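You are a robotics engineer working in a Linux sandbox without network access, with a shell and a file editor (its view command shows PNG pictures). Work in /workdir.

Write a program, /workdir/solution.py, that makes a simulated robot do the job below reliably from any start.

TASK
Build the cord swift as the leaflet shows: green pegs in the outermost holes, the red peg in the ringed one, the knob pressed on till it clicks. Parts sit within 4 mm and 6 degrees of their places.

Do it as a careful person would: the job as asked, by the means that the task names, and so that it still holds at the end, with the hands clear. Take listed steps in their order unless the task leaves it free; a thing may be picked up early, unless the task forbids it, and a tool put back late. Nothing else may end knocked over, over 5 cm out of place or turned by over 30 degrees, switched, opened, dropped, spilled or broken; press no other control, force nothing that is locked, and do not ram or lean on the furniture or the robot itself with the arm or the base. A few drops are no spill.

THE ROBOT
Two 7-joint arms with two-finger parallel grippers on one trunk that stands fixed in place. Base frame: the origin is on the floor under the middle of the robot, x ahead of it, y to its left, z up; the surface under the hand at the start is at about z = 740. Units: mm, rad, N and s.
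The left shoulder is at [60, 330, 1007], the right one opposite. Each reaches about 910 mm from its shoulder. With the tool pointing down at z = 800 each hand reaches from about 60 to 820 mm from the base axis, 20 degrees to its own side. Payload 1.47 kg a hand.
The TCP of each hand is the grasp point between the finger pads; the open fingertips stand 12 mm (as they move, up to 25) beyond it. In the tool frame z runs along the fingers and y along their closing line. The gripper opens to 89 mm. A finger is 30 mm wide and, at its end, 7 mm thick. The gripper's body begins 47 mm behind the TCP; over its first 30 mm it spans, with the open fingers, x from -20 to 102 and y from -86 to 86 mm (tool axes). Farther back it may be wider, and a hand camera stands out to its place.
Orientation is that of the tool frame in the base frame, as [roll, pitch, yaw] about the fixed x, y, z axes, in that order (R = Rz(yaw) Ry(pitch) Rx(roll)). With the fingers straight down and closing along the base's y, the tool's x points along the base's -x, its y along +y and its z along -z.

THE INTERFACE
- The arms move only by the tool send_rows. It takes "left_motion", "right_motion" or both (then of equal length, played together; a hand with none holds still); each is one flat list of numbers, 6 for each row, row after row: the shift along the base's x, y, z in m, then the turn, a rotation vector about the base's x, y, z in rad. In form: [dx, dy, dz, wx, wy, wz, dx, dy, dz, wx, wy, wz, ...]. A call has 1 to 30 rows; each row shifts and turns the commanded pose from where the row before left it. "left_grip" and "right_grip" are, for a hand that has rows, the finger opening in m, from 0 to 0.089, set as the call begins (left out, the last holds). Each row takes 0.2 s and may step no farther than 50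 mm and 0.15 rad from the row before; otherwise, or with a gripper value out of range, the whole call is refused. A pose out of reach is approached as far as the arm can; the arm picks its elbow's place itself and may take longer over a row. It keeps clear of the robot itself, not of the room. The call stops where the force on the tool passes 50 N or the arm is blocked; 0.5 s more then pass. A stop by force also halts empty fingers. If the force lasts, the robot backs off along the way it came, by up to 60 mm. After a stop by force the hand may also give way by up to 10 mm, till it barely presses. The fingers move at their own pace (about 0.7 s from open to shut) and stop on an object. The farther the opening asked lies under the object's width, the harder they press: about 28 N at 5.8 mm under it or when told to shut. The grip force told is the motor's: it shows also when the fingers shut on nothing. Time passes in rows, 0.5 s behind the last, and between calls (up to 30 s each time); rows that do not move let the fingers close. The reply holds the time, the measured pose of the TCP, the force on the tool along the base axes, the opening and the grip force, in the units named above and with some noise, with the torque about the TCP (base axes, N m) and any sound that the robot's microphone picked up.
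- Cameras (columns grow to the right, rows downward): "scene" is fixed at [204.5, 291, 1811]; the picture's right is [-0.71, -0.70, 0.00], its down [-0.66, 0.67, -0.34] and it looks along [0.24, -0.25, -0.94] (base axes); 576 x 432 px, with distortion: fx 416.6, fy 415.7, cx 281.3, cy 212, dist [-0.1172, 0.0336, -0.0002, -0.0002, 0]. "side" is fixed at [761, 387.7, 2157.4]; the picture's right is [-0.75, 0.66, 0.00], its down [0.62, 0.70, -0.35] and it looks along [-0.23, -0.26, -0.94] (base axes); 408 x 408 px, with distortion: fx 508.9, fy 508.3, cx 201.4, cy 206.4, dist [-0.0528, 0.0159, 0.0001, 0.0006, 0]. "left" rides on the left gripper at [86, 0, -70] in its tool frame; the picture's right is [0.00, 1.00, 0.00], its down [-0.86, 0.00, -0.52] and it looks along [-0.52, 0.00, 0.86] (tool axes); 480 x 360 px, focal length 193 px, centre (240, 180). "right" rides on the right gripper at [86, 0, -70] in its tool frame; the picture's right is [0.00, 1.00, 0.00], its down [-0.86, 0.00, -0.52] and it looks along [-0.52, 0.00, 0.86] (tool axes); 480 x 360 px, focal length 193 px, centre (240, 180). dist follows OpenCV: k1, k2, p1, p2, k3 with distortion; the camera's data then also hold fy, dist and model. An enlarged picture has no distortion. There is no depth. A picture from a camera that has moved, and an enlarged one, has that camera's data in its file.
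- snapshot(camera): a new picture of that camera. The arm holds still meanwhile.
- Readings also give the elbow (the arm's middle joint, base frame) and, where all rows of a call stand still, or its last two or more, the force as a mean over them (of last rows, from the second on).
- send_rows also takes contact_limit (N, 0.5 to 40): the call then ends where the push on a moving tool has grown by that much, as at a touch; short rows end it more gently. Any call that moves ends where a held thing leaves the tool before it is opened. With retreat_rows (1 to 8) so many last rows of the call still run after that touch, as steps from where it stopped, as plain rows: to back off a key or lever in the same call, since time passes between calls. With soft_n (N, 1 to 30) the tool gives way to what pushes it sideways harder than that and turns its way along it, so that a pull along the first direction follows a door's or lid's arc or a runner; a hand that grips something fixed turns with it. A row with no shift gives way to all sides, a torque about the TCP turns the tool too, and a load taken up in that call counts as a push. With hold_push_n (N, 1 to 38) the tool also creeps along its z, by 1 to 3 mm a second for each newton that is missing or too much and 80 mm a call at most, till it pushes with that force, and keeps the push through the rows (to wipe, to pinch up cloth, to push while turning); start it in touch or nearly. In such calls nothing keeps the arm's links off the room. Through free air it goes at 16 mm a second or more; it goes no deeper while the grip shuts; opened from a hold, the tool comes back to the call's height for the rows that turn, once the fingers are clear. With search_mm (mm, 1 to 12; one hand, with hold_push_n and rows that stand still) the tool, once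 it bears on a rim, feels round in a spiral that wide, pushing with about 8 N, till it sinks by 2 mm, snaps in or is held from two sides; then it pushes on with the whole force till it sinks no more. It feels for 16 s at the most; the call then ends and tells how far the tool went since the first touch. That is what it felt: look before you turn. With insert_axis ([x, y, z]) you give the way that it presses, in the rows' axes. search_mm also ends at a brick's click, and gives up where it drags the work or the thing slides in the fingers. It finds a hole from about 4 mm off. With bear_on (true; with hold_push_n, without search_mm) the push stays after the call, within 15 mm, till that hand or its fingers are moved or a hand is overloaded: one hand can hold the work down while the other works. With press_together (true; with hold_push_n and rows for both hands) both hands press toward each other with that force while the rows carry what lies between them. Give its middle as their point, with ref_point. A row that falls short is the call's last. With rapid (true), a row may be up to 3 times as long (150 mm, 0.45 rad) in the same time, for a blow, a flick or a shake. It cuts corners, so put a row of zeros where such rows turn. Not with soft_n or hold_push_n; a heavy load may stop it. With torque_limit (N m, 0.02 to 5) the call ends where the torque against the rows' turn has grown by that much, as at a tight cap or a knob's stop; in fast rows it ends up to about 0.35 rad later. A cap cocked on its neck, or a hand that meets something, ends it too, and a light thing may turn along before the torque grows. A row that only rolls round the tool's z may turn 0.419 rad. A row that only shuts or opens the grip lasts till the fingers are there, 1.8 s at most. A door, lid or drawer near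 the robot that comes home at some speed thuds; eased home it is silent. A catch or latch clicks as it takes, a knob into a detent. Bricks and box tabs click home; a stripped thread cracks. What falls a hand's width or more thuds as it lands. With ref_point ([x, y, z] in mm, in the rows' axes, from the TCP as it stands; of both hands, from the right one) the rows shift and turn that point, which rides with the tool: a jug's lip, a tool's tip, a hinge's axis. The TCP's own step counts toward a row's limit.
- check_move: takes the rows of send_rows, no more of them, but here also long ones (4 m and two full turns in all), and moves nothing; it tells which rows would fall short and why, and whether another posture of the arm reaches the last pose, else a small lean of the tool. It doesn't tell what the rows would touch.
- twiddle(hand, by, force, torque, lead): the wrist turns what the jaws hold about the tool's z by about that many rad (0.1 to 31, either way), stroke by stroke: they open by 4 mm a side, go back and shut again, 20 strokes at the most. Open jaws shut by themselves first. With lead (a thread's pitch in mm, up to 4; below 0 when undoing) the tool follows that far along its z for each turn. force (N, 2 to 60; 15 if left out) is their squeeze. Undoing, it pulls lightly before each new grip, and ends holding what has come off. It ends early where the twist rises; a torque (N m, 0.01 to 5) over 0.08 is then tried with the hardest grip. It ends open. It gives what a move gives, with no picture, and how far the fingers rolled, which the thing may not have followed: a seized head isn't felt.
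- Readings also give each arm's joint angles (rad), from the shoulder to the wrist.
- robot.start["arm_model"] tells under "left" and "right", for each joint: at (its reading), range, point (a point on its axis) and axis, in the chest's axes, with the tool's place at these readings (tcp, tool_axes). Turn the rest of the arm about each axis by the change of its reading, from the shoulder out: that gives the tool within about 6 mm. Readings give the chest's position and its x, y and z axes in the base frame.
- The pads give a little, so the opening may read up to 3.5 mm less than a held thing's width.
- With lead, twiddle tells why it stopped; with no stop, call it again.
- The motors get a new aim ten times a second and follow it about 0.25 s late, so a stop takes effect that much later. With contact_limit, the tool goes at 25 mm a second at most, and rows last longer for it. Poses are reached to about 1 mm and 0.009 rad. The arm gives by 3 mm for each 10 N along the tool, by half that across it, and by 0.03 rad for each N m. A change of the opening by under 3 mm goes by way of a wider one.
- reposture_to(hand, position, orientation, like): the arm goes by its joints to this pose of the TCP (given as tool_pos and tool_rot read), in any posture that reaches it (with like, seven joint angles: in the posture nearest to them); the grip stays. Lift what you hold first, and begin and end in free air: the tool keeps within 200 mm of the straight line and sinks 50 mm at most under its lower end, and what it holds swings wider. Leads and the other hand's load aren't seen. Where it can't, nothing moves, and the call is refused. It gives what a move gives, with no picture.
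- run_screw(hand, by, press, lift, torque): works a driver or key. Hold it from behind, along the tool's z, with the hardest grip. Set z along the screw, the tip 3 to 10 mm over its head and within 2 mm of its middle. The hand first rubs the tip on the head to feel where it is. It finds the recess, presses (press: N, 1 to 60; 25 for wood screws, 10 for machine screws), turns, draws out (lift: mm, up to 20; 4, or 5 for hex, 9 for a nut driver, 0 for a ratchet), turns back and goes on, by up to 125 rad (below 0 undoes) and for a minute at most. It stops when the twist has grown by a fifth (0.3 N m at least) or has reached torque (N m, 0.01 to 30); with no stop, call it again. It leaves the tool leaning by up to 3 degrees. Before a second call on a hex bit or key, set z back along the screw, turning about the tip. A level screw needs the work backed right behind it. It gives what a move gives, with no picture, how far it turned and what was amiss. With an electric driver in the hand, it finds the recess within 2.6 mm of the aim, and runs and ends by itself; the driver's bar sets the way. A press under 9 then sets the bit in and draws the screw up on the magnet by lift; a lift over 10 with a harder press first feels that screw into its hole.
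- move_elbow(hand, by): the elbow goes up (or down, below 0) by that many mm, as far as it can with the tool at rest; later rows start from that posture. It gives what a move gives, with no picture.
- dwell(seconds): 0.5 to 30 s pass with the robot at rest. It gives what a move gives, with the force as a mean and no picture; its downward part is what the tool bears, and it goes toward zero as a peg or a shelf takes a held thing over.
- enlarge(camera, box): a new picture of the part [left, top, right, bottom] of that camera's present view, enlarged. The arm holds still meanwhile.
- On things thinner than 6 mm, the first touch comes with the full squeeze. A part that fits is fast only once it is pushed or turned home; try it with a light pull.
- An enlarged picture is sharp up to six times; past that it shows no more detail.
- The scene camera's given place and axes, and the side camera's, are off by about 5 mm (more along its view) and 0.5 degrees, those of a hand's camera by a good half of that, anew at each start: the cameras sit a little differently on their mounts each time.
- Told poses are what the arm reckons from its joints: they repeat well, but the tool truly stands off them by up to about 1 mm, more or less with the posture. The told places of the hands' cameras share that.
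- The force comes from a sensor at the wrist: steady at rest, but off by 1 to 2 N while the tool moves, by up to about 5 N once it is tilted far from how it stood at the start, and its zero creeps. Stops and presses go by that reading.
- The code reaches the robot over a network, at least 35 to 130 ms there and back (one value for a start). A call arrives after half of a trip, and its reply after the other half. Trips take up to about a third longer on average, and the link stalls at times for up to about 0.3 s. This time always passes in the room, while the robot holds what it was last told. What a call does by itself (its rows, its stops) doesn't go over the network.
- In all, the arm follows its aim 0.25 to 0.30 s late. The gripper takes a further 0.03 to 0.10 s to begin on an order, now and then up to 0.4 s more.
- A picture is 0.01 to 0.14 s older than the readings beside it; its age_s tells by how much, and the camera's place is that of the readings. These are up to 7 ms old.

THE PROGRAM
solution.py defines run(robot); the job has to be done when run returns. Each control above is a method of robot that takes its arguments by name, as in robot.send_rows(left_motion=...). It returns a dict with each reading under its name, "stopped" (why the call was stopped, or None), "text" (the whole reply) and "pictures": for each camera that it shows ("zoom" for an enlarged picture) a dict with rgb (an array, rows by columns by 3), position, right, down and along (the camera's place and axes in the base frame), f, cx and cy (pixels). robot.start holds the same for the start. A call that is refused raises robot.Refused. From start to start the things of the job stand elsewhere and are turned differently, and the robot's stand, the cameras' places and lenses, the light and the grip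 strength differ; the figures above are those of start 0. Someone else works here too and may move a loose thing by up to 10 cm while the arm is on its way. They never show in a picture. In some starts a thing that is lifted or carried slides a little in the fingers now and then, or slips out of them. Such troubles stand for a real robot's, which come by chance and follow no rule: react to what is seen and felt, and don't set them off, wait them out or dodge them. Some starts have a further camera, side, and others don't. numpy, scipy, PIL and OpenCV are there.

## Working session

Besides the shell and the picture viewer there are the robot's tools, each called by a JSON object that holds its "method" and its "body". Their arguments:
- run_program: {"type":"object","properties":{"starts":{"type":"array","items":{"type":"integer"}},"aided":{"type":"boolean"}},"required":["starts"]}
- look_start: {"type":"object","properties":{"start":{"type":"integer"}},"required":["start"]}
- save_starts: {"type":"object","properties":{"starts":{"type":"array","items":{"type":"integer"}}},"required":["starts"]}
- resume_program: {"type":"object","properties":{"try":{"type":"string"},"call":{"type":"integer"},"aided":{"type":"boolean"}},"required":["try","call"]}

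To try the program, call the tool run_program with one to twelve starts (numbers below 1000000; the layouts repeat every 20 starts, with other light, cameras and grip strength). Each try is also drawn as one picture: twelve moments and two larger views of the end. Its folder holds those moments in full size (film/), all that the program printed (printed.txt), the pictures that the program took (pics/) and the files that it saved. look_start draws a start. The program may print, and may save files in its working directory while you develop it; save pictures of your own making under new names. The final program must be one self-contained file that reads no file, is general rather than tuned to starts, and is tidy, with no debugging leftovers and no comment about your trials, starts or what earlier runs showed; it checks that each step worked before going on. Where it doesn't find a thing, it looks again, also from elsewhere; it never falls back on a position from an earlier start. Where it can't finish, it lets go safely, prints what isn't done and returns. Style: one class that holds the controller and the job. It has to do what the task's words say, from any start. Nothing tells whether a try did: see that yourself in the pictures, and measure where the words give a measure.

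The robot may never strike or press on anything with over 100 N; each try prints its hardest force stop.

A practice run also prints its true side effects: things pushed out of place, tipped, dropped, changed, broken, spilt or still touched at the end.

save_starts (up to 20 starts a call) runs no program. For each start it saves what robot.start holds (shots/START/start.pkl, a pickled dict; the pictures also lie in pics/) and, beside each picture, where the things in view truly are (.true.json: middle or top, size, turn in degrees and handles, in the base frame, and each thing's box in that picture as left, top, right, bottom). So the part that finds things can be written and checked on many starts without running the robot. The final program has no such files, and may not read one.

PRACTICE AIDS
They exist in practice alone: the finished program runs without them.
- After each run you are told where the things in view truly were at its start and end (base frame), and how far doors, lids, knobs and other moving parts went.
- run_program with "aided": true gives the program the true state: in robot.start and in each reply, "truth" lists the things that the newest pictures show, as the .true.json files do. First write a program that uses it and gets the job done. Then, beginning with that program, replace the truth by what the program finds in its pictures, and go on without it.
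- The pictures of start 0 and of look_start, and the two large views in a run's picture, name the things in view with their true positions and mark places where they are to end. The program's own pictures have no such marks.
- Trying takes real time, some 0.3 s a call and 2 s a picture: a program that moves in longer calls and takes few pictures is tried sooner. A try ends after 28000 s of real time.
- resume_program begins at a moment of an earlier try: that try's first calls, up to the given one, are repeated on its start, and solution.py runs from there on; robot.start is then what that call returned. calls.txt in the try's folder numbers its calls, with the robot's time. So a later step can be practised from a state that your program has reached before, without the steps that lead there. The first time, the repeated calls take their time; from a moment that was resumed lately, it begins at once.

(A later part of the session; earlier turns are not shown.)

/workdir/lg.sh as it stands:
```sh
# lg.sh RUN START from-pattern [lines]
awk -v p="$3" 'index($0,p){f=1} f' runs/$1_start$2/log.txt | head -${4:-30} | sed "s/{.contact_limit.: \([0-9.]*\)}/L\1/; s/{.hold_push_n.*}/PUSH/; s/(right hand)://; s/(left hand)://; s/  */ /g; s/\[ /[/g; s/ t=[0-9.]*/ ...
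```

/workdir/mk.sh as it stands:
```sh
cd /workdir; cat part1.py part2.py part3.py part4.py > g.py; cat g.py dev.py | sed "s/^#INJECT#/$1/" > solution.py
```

```bash
cd /workdir; sh lg.sh 037 627 "SURVEY" 400 150 | grep -v "^ #" | grep -v " fit#" | head -48
```

```text
SURVEY #10
SEARCH knob #28 snap 0
 hunt [367.0, 66.0, 755.0] 75 0.54
 hunt [368.0, 66.0, 756.0] 73 0.6
 presence knob 1.0 829
 CIRCLE [29, 31, 33, 35, 37, 39]
 INSPECT #90 [] [0.85 -0.5 0.13]
 truth yellow ball knob [369.0, 63.0, 756.0] -111.0 84 [732.0, 779.0]
 FOUND knob [367.18 63.38 755.94] [0.85 -0.5 0.13] 83
 missing []
ASIDE knob 83 #90
TAKE knob #90 r p=[369.7 -315.7 1220.7] F=[-0.3 0. -0.8] w88.9 cost 8.8 tilt -0.50 yaw -0.53 open 45.0 at [-15. 0. 22.]
 truth yellow ball knob [369.0, 63.0, 756.0] -111.0 84 [732.0, 779.0]
LEAVE knob #101 ()
 truth yellow ball knob [404.0, 104.0, 785.0] 86.0 21 [765.0, 806.0]
SEARCH knob #140 snap 2
 hunt [407.0, 100.0, 755.0] 106 0.62
 hunt [408.0, 100.0, 754.0] 99 0.66
 presence knob 0.94 829
 truth yellow ball knob [406.0, 101.0, 754.0] 87.0 0 [740.0, 767.0]
 truth yellow ball knob [406.0, 101.0, 754.0] 87.0 0 [740.0, 767.0]
 truth yellow ball knob [406.0, 101.0, 754.0] 87.0 0 [740.0, 767.0]
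 truth yellow ball knob [406.0, 101.0, 754.0] 87.0 0 [740.0, 767.0]
 truth yellow ball knob [406.0, 101.0, 754.0] 87.0 0 [740.0, 767.0]
 truth yellow ball knob [406.0, 101.0, 754.0] 87.0 0 [740.0, 767.0]
 CIRCLE [69, 71, 73, 75, 77, 79]
 INSPECT #202 [] [0. -0. 1.]
 truth yellow ball knob [406.0, 101.0, 754.0] 87.0 0 [740.0, 767.0]
 FOUND knob [405.6 100.28 751. ] [0. -0. 1.] 0
TAKE knob #202 r p=[369.7 -315. 1219.8] F=[0.2 -0.6 -0.3] w88.5 cost 5.6 tilt 0.00 yaw 0.79 open 45.0 at [0. 0. 27.]
 truth yellow ball knob [406.0, 101.0, 754.0] 87.0 0 [740.0, 767.0]
LEAVE knob #213 ('dark arm', 11)
 truth yellow ball knob [512.0, -127.0, 874.0] 59.0 0 [861.0, 888.0]
 TEXT 222 ['heard: snap']
 knob pressed True True [1.13 -0.21 -0.59]
TAKE green peg 1 #224 r p=[510. -126.6 905.6] F=[-0.4 -0.5 -0.8] w45.2 cost 0.0 tilt -0.00 yaw -0.43 open 27.0 at [0. 0. 105.]
 truth long green peg [514.0, -367.0, 803.0] -115.0 0 [748.0, 858.0]
LEAVE green peg 1 #233 ('pale arm', 14)
 truth long green peg [438.0, -269.0, 902.0] -77.0 1 [847.0, 957.0]
 truth long green peg [438.0, -269.0, 849.0] -77.0 0 [794.0, 904.0]
TAKE green peg 2 #251 r p=[437.8 -268.3 960.7] F=[-0.1 -1.1 -0.5] w27.0 cost 0.1 tilt -0.00 yaw -0.43 open 27.0 at [0. 0. 105.]
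 truth long green peg [558.0, -388.0, 803.0] -115.0 0 [748.0, 858.0]
LEAVE green peg 2 #259 ('pale arm', 14)
 truth long green peg [586.0, 15.0, 904.0] -49.0 0 [849.0, 959.0]
 truth long green peg [586.0, 16.0, 849.0] -48.0 0 [794.0, 904.0]
TAKE green peg 3 #277 r p=[585.1 15.5 959.5] F=[-0.4 -0.7 -0.6] w27.0 cost 0.0 tilt -0.00 yaw -0.43 open 27.0 at [0. 0. 105.]
 truth long green peg [644.0, -429.0, 803.0] -115.0 0 [748.0, 858.0]
LEAVE green peg 3 #287 ('dark arm', 14)
```

```bash
cd /workdir; mkdir -p old/v10; cp part*.py dev.py old/v10/; sh mk.sh; cp g.py solution.py; cp g.py old/v10/g_clean.py; awk 'length>120' solution.py; python3 /tmp/un.py; python3 -c "import solution"; grep -n "open(\|pickle\|truth\|INJECT" solution.py; head -14 solution.py
```

```text
unused method __init__
unused fn run
"""Builds the cord swift of the leaflet. Units: mm, rad, N. A pose is a 4 x 4 matrix in the base frame."""

from collections import Counter
from contextlib import suppress
from functools import cache, reduce
from itertools import product
from types import SimpleNamespace

import cv2
import numpy as np
from numpy.linalg import inv, norm
from scipy.ndimage import gaussian_filter1d
from scipy.spatial.transform import Rotation
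```

{"method": "run_program", "body": {"starts": [2012,2013,2014,2015,2016,2017,2018,2019,2020,2021]}}

```text
start 2012: the program ran to its end; ended at 622 s after 460 calls; force stops 0; side effects: none; picture: runs/038_start2012/film.png
truly, at the start (base frame, mm): pale swift foot middle [522.0, 152.0, 754.0], turned 92.0 degrees; dark swift foot middle [610.0, 330.0, 754.0], turned 0.0 degrees; white spacer middle [417.0, 89.0, 750.0], turned -102.0 degrees; pale swift arm middle [610.0, 458.0, 750.0], turned 1.0 degrees; dark swift arm middle [581.0, -135.0, 750.0], turned 175.0 degrees; long green peg middle [554.0, -222.0, 803.0], turned -100.0 degrees; long green peg middle [602.0, -230.0, 803.0], turned -100.0 degrees; long green peg middle [696.0, -247.0, 803.0], turned -100.0 degrees; long green peg middle [743.0, -256.0, 803.0], turned -100.0 degrees; short red peg middle [649.0, -239.0, 778.0], turned -100.0 degrees; brass collar middle [629.0, 34.0, 745.0], turned 20.0 degrees; steel axle middle [790.0, -264.0, 792.0], turned -100.0 degrees; yellow ball knob middle [755.0, 74.0, 754.0], turned 109.0 degrees
truly, at the end (base frame, mm): pale swift foot middle [550.0, 54.0, 754.0], turned 30.0 degrees; dark swift foot middle [550.0, 54.0, 754.0], turned -60.0 degrees; white spacer middle [550.0, 54.0, 778.0], turned -116.0 degrees; pale swift arm middle [550.0, 54.0, 798.0], turned 29.0 degrees; dark swift arm middle [550.0, 54.0, 798.0], turned 120.0 degrees; long green peg middle [690.0, 132.0, 849.0], turned -17.0 degrees; long green peg middle [410.0, -23.0, 849.0], turned -44.0 degrees; long green peg middle [471.0, 194.0, 849.0], turned -6.0 degrees; long green peg middle [629.0, -85.0, 849.0], turned -54.0 degrees; short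 red peg middle [510.0, 124.0, 824.0], turned -53.0 degrees; brass collar middle [550.0, 54.0, 813.0], turned 9.0 degrees; steel axle middle [550.0, 54.0, 787.0], turned -28.0 degrees; yellow ball knob middle [550.0, 54.0, 833.0], turned -163.0 degrees
The swift is built.

start 2013: the program ran to its end; ended at 593 s after 422 calls; force stops 0; side effects: none; picture: runs/038_start2013/film.png
truly, at the start (base frame, mm): pale swift foot middle [514.0, 204.0, 754.0], turned 93.0 degrees; dark swift foot middle [400.0, 237.0, 754.0], turned -88.0 degrees; white spacer middle [592.0, 195.0, 750.0], turned -148.0 degrees; pale swift arm middle [571.0, 453.0, 750.0], turned -13.0 degrees; dark swift arm middle [565.0, -140.0, 750.0], turned -5.0 degrees; long green peg middle [556.0, -248.0, 803.0], turned -88.0 degrees; long green peg middle [604.0, -246.0, 803.0], turned -88.0 degrees; long green peg middle [700.0, -244.0, 803.0], turned -88.0 degrees; long green peg middle [748.0, -243.0, 803.0], turned -88.0 degrees; short red peg middle [652.0, -245.0, 778.0], turned -88.0 degrees; brass collar middle [717.0, 213.0, 745.0], turned -122.0 degrees; steel axle middle [796.0, -241.0, 792.0], turned -88.0 degrees; yellow ball knob middle [467.0, -30.0, 754.0], turned 128.0 degrees; battery charger middle [687.0, -670.0, 1103.0], turned -90.0 degrees
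truly, at the end (base frame, mm): pale swift foot middle [497.0, 38.0, 754.0], turned -150.0 degrees; dark swift foot middle [497.0, 38.0, 754.0], turned -60.0 degrees; white spacer middle [497.0, 38.0, 778.0], turned -176.0 degrees; pale swift arm middle [496.0, 38.0, 798.0], turned 30.0 degrees; dark swift arm middle [497.0, 38.0, 798.0], turned -61.0 degrees; long green peg middle [635.0, 118.0, 849.0], turned -51.0 degrees; long green peg middle [358.0, -42.0, 849.0], turned -58.0 degrees; long green peg middle [575.0, -102.0, 849.0], turned -71.0 degrees; long green peg middle [418.0, 178.0, 849.0], turned -27.0 degrees; short red peg middle [535.0, -32.0, 824.0], turned -11.0 degrees; brass collar middle [496.0, 38.0, 813.0], turned -133.0 degrees; steel axle middle [497.0, 38.0, 787.0], turned -109.0 degrees; yellow ball knob middle [497.0, 38.0, 833.0], turned 174.0 degrees
The swift is built.

start 2014: the program ran to its end; ended at 625 s after 429 calls; force stops 0; side effects: none; picture: runs/038_start2014/film.png
truly, at the start (base frame, mm): pale swift foot middle [582.0, 16.0, 754.0], turned -39.0 degrees; dark swift foot middle [542.0, 312.0, 754.0], turned 0.0 degrees; white spacer middle [412.0, 75.0, 750.0], turned 165.0 degrees; pale swift arm middle [497.0, 454.0, 750.0], turned -7.0 degrees; dark swift arm middle [485.0, -134.0, 750.0], turned 2.0 degrees; long green peg middle [484.0, -233.0, 803.0], turned -85.0 degrees; long green peg middle [531.0, -229.0, 803.0], turned -85.0 degrees; long green peg middle [627.0, -220.0, 803.0], turned -85.0 degrees; long green peg middle [675.0, -216.0, 803.0], turned -85.0 degrees; short red peg middle [579.0, -225.0, 778.0], turned -85.0 degrees; brass collar middle [520.0, 234.0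, 745.0], turned 62.0 degrees; steel axle middle [723.0, -212.0, 792.0], turned -85.0 degrees; yellow ball knob middle [490.0, -354.0, 754.0], turned -170.0 degrees; peg block middle [603.0, -222.0, 754.0], turned 5.0 degrees
truly, at the end (base frame, mm): pale swift foot middle [443.0, 40.0, 754.0], turned 30.0 degrees; dark swift foot middle [443.0, 40.0, 754.0], turned -60.0 degrees; white spacer middle [443.0, 41.0, 778.0], turned 138.0 degrees; pale swift arm middle [444.0, 41.0, 798.0], turned 30.0 degrees; dark swift arm middle [444.0, 41.0, 798.0], turned 120.0 degrees; long green peg middle [583.0, 120.0, 849.0], turned -48.0 degrees; long green peg middle [305.0, -38.0, 849.0], turned -51.0 degrees; long green peg middle [363.0, 180.0, 849.0], turned -15.0 degrees; long green peg middle [524.0, -97.0, 849.0], turned -71.0 degrees; short red peg middle [403.0, 110.0, 824.0], turned -27.0 degrees; brass collar middle [444.0, 42.0, 813.0], turned 30.0 degrees; steel axle middle [443.0, 41.0, 787.0], turned -37.0 degrees; yellow ball knob middle [444.0, 42.0, 833.0], turned -154.0 degrees
The swift is built.

start 2015: the program ran to its end; ended at 624 s after 435 calls; force stops 0; side effects: none; picture: runs/038_start2015/film.png
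truly, at the start (base frame, mm): pale swift foot middle [532.0, 136.0, 754.0], turned 98.0 degrees; dark swift foot middle [369.0, 241.0, 754.0], turned -65.0 degrees; white spacer middle [392.0, -120.0, 750.0], turned 166.0 degrees; pale swift arm middle [514.0, 453.0, 750.0], turned -165.0 degrees; dark swift arm middle [485.0, -223.0, 750.0], turned -179.0 degrees; long green peg middle [407.0, -315.0, 803.0], turned -88.0 degrees; long green peg middle [455.0, -313.0, 803.0], turned -88.0 degrees; long green peg middle [551.0, -310.0, 803.0], turned -88.0 degrees; long green peg middle [599.0, -308.0, 803.0], turned -88.0 degrees; short red peg middle [503.0, -312.0, 778.0], turned -88.0 degrees; brass collar middle [519.0, -119.0, 745.0], turned 77.0 degrees; steel axle middle [647.0, -306.0, 792.0], turned -88.0 degrees; yellow ball knob middle [432.0, 39.0, 754.0], turned -56.0 degrees; peg block middle [527.0, -311.0, 754.0], turned 2.0 degrees
truly, at the end (base frame, mm): pale swift foot middle [487.0, 50.0, 754.0], turned 60.0 degrees; dark swift foot middle [487.0, 50.0, 754.0], turned -30.0 degrees; white spacer middle [486.0, 50.0, 778.0], turned -146.0 degrees; pale swift arm middle [486.0, 51.0, 798.0], turned 61.0 degrees; dark swift arm middle [486.0, 51.0, 798.0], turned 151.0 degrees; long green peg middle [407.0, -89.0, 849.0], turned -64.0 degrees; long green peg middle [564.0, 190.0, 849.0], turned 43.0 degrees; long green peg middle [346.0, 129.0, 849.0], turned -35.0 degrees; long green peg middle [625.0, -28.0, 849.0], turned -81.0 degrees; short red peg middle [416.0, 90.0, 824.0], turned -91.0 degrees; brass collar middle [485.0, 50.0, 813.0], turned 80.0 degrees; steel axle middle [486.0, 50.0, 787.0], turned -48.0 degrees; yellow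 ball knob middle [485.0, 51.0, 833.0], turned -26.0 degrees
The swift is built.

start 2016: the program ran to its end; ended at 592 s after 449 calls; force stops 0; side effects: none; picture: runs/038_start2016/film.png
truly, at the start (base frame, mm): pale swift foot middle [561.0, -218.0, 754.0], turned 176.0 degrees; dark swift foot middle [578.0, -27.0, 754.0], turned 79.0 degrees; white spacer middle [555.0, 390.0, 750.0], turned 59.0 degrees; pale swift arm middle [553.0, 217.0, 750.0], turned 180.0 degrees; dark swift arm middle [576.0, -323.0, 750.0], turned -5.0 degrees; long green peg middle [518.0, -410.0, 803.0], turned -88.0 degrees; long green peg middle [566.0, -408.0, 803.0], turned -88.0 degrees; long green peg middle [661.0, -405.0, 803.0], turned -88.0 degrees; long green peg middle [709.0, -403.0, 803.0], turned -88.0 degrees; short red peg middle [613.0, -407.0, 778.0], turned -88.0 degrees; brass collar middle [673.0, -48.0, 745.0], turned -178.0 degrees; steel axle middle [757.0, -402.0, 792.0], turned -88.0 degrees; yellow ball knob middle [361.0, -443.0, 754.0], turned 13.0 degrees; peg block middle [637.0, -406.0, 754.0], turned 2.0 degrees; cord swift leaflet middle [884.0, -2.0, 873.0], turned -97.0 degrees
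truly, at the end (base frame, mm): pale swift foot middle [497.0, -6.0, 754.0], turned -105.0 degrees; dark swift foot middle [497.0, -6.0, 754.0], turned -15.0 degrees; white spacer middle [497.0, -5.0, 778.0], turned 86.0 degrees; pale swift arm middle [498.0, -5.0, 798.0], turned 75.0 degrees; dark swift arm middle [498.0, -5.0, 798.0], turned -15.0 degrees; long green peg middle [458.0, -160.0, 849.0], turned -50.0 degrees; long green peg middle [539.0, 150.0, 849.0], turned 4.0 degrees; long green peg middle [653.0, -47.0, 849.0], turned -92.0 degrees; long green peg middle [344.0, 36.0, 849.0], turned -26.0 degrees; short red peg middle [576.0, -26.0, 824.0], turned -73.0 degrees; brass collar middle [498.0, -5.0, 813.0], turned -117.0 degrees; steel axle middle [498.0, -5.0, 787.0], turned -16.0 degrees; yellow ball knob middle [499.0, -5.0, 833.0], turned 88.0 degrees
The swift is built.

start 2017: the program ran to its end; ended at 740 s after 524 calls; force stops 0; side effects: none; picture: runs/038_start2017/film.png
truly, at the start (base frame, mm): pale swift foot middle [609.0, 90.0, 754.0], turned -132.0 degrees; dark swift foot middle [759.0, 58.0, 754.0], turned -92.0 degrees; white spacer middle [447.0, 141.0, 750.0], turned -178.0 degrees; pale swift arm middle [611.0, 308.0, 750.0], turned -11.0 degrees; dark swift arm middle [577.0, -127.0, 750.0], turned -1.0 degrees; long green peg middle [595.0, -296.0, 803.0], turned -83.0 degrees; long green peg middle [642.0, -290.0, 803.0], turned -83.0 degrees; long green peg middle [738.0, -279.0, 803.0], turned -83.0 degrees; long green peg middle [785.0, -273.0, 803.0], turned -83.0 degrees; short red peg middle [690.0, -284.0, 778.0], turned -83.0 degrees; brass collar middle [498.0, -296.0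, 745.0], turned 85.0 degrees; steel axle middle [833.0, -267.0, 792.0], turned -83.0 degrees; yellow ball knob middle [693.0, -188.0, 754.0], turned 107.0 degrees
truly, at the end (base frame, mm): pale swift foot middle [548.0, -33.0, 754.0], turned 165.0 degrees; dark swift foot middle [547.0, -33.0, 754.0], turned -105.0 degrees; white spacer middle [547.0, -32.0, 778.0], turned -161.0 degrees; pale swift arm middle [547.0, -33.0, 798.0], turned -14.0 degrees; dark swift arm middle [547.0, -33.0, 798.0], turned 76.0 degrees; long green peg middle [702.0, -73.0, 849.0], turned -102.0 degrees; long green peg middle [392.0, 7.0, 849.0], turned -34.0 degrees; long green peg middle [586.0, 122.0, 849.0], turned -55.0 degrees; long green peg middle [508.0, -188.0, 849.0], turned -49.0 degrees; short red peg middle [566.0, 44.0, 824.0], turned -117.0 degrees; brass collar middle [547.0, -33.0, 813.0], turned 127.0 degrees; steel axle middle [547.0, -33.0, 787.0], turned 5.0 degrees; yellow ball knob middle [547.0, -33.0, 833.0], turned 122.0 degrees
Trouble: the fingers met something over the dark arm
The swift is built.

start 2018: the program ran to its end; ended at 635 s after 445 calls; force stops 0; side effects: none; picture: runs/038_start2018/film.png
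truly, at the start (base frame, mm): pale swift foot middle [651.0, 62.0, 754.0], turned 179.0 degrees; dark swift foot middle [689.0, 354.0, 754.0], turned 16.0 degrees; white spacer middle [660.0, 246.0, 750.0], turned -121.0 degrees; pale swift arm middle [643.0, 452.0, 750.0], turned -177.0 degrees; dark swift arm middle [633.0, -25.0, 750.0], turned -5.0 degrees; long green peg middle [434.0, -180.0, 803.0], turned -108.0 degrees; long green peg middle [480.0, -194.0, 803.0], turned -108.0 degrees; long green peg middle [571.0, -223.0, 803.0], turned -108.0 degrees; long green peg middle [617.0, -238.0, 803.0], turned -108.0 degrees; short red peg middle [525.0, -209.0, 778.0], turned -108.0 degrees; brass collar middle [521.0, 357.0, 745.0], turned 80.0 degrees; steel axle middle [663.0, -252.0, 792.0], turned -108.0 degrees; yellow ball knob middle [714.0, 126.0, 754.0], turned -145.0 degrees; peg block middle [548.0, -216.0, 754.0], turned -18.0 degrees
truly, at the end (base frame, mm): pale swift foot middle [544.0, 52.0, 754.0], turned 165.0 degrees; dark swift foot middle [544.0, 52.0, 754.0], turned -105.0 degrees; white spacer middle [545.0, 51.0, 778.0], turned -124.0 degrees; pale swift arm middle [545.0, 51.0, 798.0], turned 165.0 degrees; dark swift arm middle [545.0, 51.0, 798.0], turned -105.0 degrees; long green peg middle [699.0, 10.0, 849.0], turned -58.0 degrees; long green peg middle [390.0, 92.0, 849.0], turned -80.0 degrees; long green peg middle [502.0, -103.0, 849.0], turned -55.0 degrees; long green peg middle [587.0, 206.0, 849.0], turned -15.0 degrees; short red peg middle [523.0, -26.0, 824.0], turned -117.0 degrees; brass collar middle [545.0, 51.0, 813.0], turned 17.0 degrees; steel axle middle [544.0, 52.0, 787.0], turned -49.0 degrees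; yellow ball knob middle [545.0, 51.0, 833.0], turned 172.0 degrees
The swift is built.

start 2019: the program ran to its end; ended at 613 s after 434 calls; force stops 0; side effects: none; picture: runs/038_start2019/film.png
truly, at the start (base frame, mm): pale swift foot middle [454.0, 45.0, 754.0], turned -89.0 degrees; dark swift foot middle [391.0, 127.0, 754.0], turned 92.0 degrees; white spacer middle [307.0, 84.0, 750.0], turned 50.0 degrees; pale swift arm middle [514.0, 441.0, 750.0], turned 165.0 degrees; dark swift arm middle [481.0, -173.0, 750.0], turned 3.0 degrees; long green peg middle [401.0, -290.0, 803.0], turned -100.0 degrees; long green peg middle [449.0, -298.0, 803.0], turned -100.0 degrees; long green peg middle [543.0, -314.0, 803.0], turned -100.0 degrees; long green peg middle [591.0, -322.0, 803.0], turned -100.0 degrees; short red peg middle [496.0, -306.0, 778.0], turned -100.0 degrees; brass collar middle [560.0, 56.0, 745.0], turned 108.0 degrees; steel axle middle [638.0, -330.0, 792.0], turned -100.0 degrees; yellow ball knob middle [523.0, -2.0, 754.0], turned -70.0 degrees; peg block middle [520.0, -310.0, 754.0], turned -10.0 degrees; cord swift leaflet middle [722.0, 133.0, 873.0], turned -91.0 degrees
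truly, at the end (base frame, mm): pale swift foot middle [380.0, -89.0, 754.0], turned 150.0 degrees; dark swift foot middle [380.0, -89.0, 754.0], turned 60.0 degrees; white spacer middle [380.0, -89.0, 778.0], turned 53.0 degrees; pale swift arm middle [380.0, -88.0, 798.0], turned 150.0 degrees; dark swift arm middle [380.0, -89.0, 798.0], turned 59.0 degrees; long green peg middle [518.0, -169.0, 849.0], turned -77.0 degrees; long green peg middle [242.0, -8.0, 849.0], turned -31.0 degrees; long green peg middle [461.0, 49.0, 849.0], turned -64.0 degrees; long green peg middle [299.0, -226.0, 849.0], turned -101.0 degrees; short red peg middle [421.0, -20.0, 824.0], turned -109.0 degrees; brass collar middle [380.0, -89.0, 813.0], turned 93.0 degrees; steel axle middle [380.0, -89.0, 787.0], turned -66.0 degrees; yellow ball knob middle [380.0, -89.0, 833.0], turned -98.0 degrees
The swift is built.

start 2020: the program ran to its end; ended at 616 s after 437 calls; force stops 0; side effects: none; picture: runs/038_start2020/film.png
truly, at the start (base frame, mm): pale swift foot middle [485.0, 78.0, 754.0], turned 155.0 degrees; dark swift foot middle [437.0, 223.0, 754.0], turned -11.0 degrees; white spacer middle [296.0, 41.0, 750.0], turned 30.0 degrees; pale swift arm middle [566.0, 397.0, 750.0], turned -33.0 degrees; dark swift arm middle [435.0, -177.0, 750.0], turned 11.0 degrees; long green peg middle [450.0, -278.0, 803.0], turned -95.0 degrees; long green peg middle [498.0, -282.0, 803.0], turned -95.0 degrees; long green peg middle [593.0, -290.0, 803.0], turned -95.0 degrees; long green peg middle [641.0, -294.0, 803.0], turned -95.0 degrees; short red peg middle [545.0, -286.0, 778.0], turned -95.0 degrees; brass collar middle [254.0,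 -352.0, 745.0], turned -178.0 degrees; steel axle middle [689.0, -298.0, 792.0], turned -95.0 degrees; yellow ball knob middle [387.0, -375.0, 754.0], turned 74.0 degrees; peg block middle [569.0, -288.0, 754.0], turned -5.0 degrees
truly, at the end (base frame, mm): pale swift foot middle [436.0, 29.0, 754.0], turned -136.0 degrees; dark swift foot middle [436.0, 29.0, 754.0], turned -46.0 degrees; white spacer middle [436.0, 29.0, 778.0], turned 2.0 degrees; pale swift arm middle [436.0, 30.0, 798.0], turned 44.0 degrees; dark swift arm middle [436.0, 30.0, 798.0], turned -45.0 degrees; long green peg middle [551.0, 141.0, 849.0], turned -46.0 degrees; long green peg middle [322.0, -82.0, 849.0], turned -55.0 degrees; long green peg middle [549.0, -84.0, 849.0], turned -82.0 degrees; long green peg middle [324.0, 144.0, 849.0], turned -88.0 degrees; short red peg middle [492.0, -27.0, 824.0], turned -59.0 degrees; brass collar middle [436.0, 29.0, 813.0], turned -136.0 degrees; steel axle middle [436.0, 29.0, 787.0], turned -53.0 degrees; yellow ball knob middle [436.0, 29.0, 833.0], turned 121.0 degrees
The swift is built.

start 2021: the program ran to its end; ended at 615 s after 450 calls; force stops 0; side effects: none; picture: runs/038_start2021/film.png
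truly, at the start (base frame, mm): pale swift foot middle [706.0, -16.0, 754.0], turned -176.0 degrees; dark swift foot middle [598.0, 224.0, 754.0], turned 6.0 degrees; white spacer middle [746.0, 125.0, 750.0], turned 178.0 degrees; pale swift arm middle [720.0, 392.0, 750.0], turned -22.0 degrees; dark swift arm middle [655.0, -146.0, 750.0], turned -10.0 degrees; long green peg middle [484.0, -255.0, 803.0], turned -107.0 degrees; long green peg middle [530.0, -269.0, 803.0], turned -107.0 degrees; long green peg middle [622.0, -298.0, 803.0], turned -107.0 degrees; long green peg middle [668.0, -312.0, 803.0], turned -107.0 degrees; short red peg middle [576.0, -283.0, 778.0], turned -107.0 degrees; brass collar middle [522.0, 146.0, 745.0], turned -67.0 degrees; steel axle middle [714.0, -326.0, 792.0], turned -107.0 degrees; yellow ball knob middle [627.0, 53.0, 754.0], turned -49.0 degrees; peg block middle [599.0, -291.0, 754.0], turned -17.0 degrees
truly, at the end (base frame, mm): pale swift foot middle [596.0, -73.0, 754.0], turned 120.0 degrees; dark swift foot middle [597.0, -73.0, 754.0], turned 30.0 degrees; white spacer middle [597.0, -73.0, 778.0], turned 135.0 degrees; pale swift arm middle [596.0, -73.0, 798.0], turned -59.0 degrees; dark swift arm middle [596.0, -73.0, 798.0], turned 30.0 degrees; long green peg middle [678.0, -211.0, 849.0], turned -72.0 degrees; long green peg middle [515.0, 65.0, 849.0], turned -72.0 degrees; long green peg middle [734.0, 8.0, 849.0], turned -139.0 degrees; long green peg middle [458.0, -153.0, 849.0], turned -74.0 degrees; short red peg middle [665.0, -33.0, 824.0], turned -72.0 degrees; brass collar middle [596.0, -73.0, 813.0], turned -112.0 degrees; steel axle middle [596.0, -73.0, 787.0], turned -56.0 degrees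; yellow ball knob middle [596.0, -73.0, 833.0], turned -3.0 degrees
The swift is built.
```

```bash
cd /workdir; ls runs/038_start2017 runs/038_start2017/film; cat runs/038_start2017/printed.txt; grep -n -i "stop\|heard" runs/038_start2017/calls.txt | head -20; head -3 runs/038_start2017/calls.txt | cut -c1-200
```

```text
runs/038_start2017:
calls.txt
film
film.png
pics
printed.txt
solution.py

runs/038_start2017/film:
00_0s.png
01_26s.png
02_50s.png
03_104s.png
04_131s.png
05_173s.png
06_250s.png
07_311s.png
08_388s.png
09_507s.png
10_626s.png
11_740s.png
Trouble: the fingers met something over the dark arm
The swift is built.
1 0.8 s send_rows
2 6.8 s send_rows
3 8.4 s send_rows
```

View /workdir/runs/038_start2017/film.png

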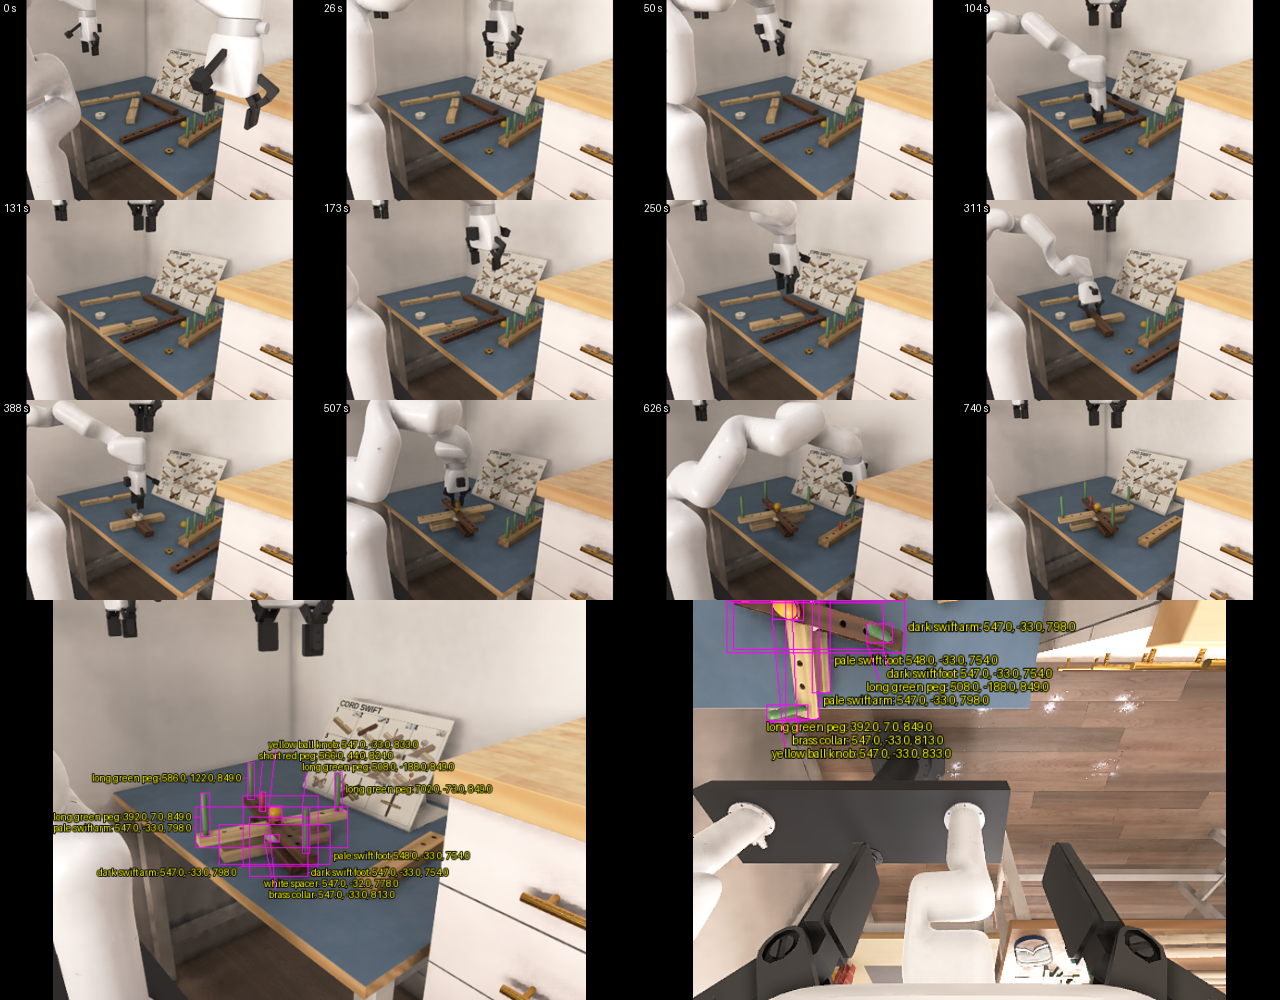

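```bash
cd /workdir; sed -n 55,100p runs/038_start2017/calls.txt | tr '\n' ';' | sed 's/send_rows/s/g'; echo; ls runs/038_start2017/pics | grep png | sed -n 10,26p | tr '\n' ' '; cat mont.py; python3 - <<'EOF'
import glob,cv2,numpy as np
T=[]
for s in range(2012,2022):
    z=sorted(glob.glob(f'runs/038_start{s}/pics/*zoom*.png'))
    T.append(cv2.putText(cv2.resize(cv2.imread(z[-1]),(288,216)),str(s),(5,20),0,.6,(0,255,255),2))
cv2.imwrite('v/b.png',np.vstack([np.hstack(T[:5]),np.hstack(T[5:])]))
EOF
```

```text
55 105.0 s s;56 105.9 s s;57 107.1 s s;58 108.7 s s;59 111.3 s s;60 111.4 s snapshot;61 111.5 s enlarge;62 115.4 s s;63 117.3 s reposture_to;64 118.4 s s;65 120.2 s s;66 122.1 s s;67 122.2 s snapshot;68 122.3 s enlarge;69 123.5 s s;70 125.9 s s;71 128.3 s s;72 130.7 s reposture_to;73 132.3 s s;74 132.4 s snapshot;75 133.8 s s;76 133.9 s snapshot;77 136.3 s s;78 136.4 s snapshot;79 137.9 s s;80 137.9 s snapshot;81 139.4 s reposture_to;82 141.8 s s;83 142.0 s snapshot;84 143.4 s s;85 143.5 s snapshot;86 145.2 s s;87 145.2 s snapshot;88 147.4 s s;89 147.5 s snapshot;90 149.2 s reposture_to;91 163.2 s s;92 163.3 s snapshot;93 163.4 s enlarge;94 165.0 s s;95 165.1 s snapshot;96 165.2 s enlarge;97 167.0 s s;98 167.1 s snapshot;99 167.2 s enlarge;100 168.8 s s;
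029_left.png 032_left.png 034_left.png 038_right.png 040_right.png 042_right.png 045_right.png 051_left.png 052_zoom.png 064_left.png 065_zoom.png 074_left.png 075_zoom.png 082_right.png 083_zoom.png 091_left.png 093_left.png # mont.py RUN_startN n1 n2 ... : montage of the program's pictures
import sys,glob,cv2,numpy as np
d=f'/workdir/runs/{sys.argv[1]}/pics/'
ims=[]
for n in sys.argv[2:]:
    f=glob.glob(d+f'{int(n):03d}_*.png')[0]; im=cv2.resize(cv2.imread(f),(400,300)); cv2.putText(im,n,(5,20),0,.7,(255,255,255),2); ims.append(im)
while len(ims)%4: ims.append(ims[0]*0)
cv2.imwrite('/workdir/v/a.png',np.vstack([np.hstack(ims[i:i+4]) for i in range(0,len(ims),4)]))
```

View /workdir/v/b.png

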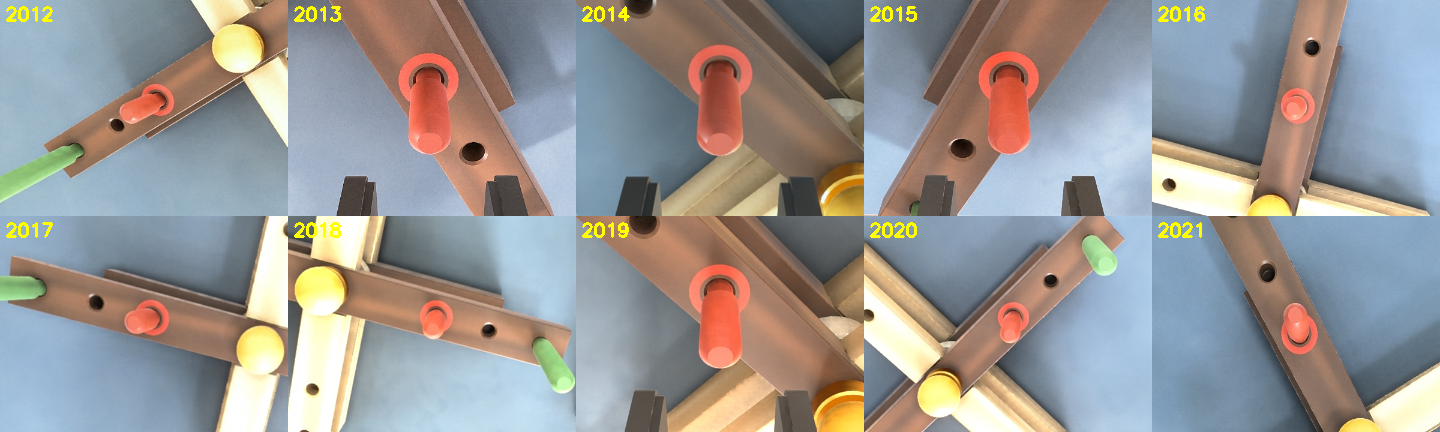

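```bash
cd /workdir; python3 mont.py 038_start2017 45 74 75 82 83 93 95 97 2>&1 | tail -1; ls runs/038_start2017/pics | grep png | sed -n 26,36p | tr '\n' ' '
```

```text
IndexError: list index out of range
093_left.png 095_left.png 098_left.png 101_right.png 103_right.png 106_right.png 108_right.png 112_left.png 113_zoom.png 115_left.png 116_zoom.png 
```

```bash
cd /workdir; python3 mont.py 038_start2017 45 74 75 82 83 98 103 108
```

```text
(no output)
```

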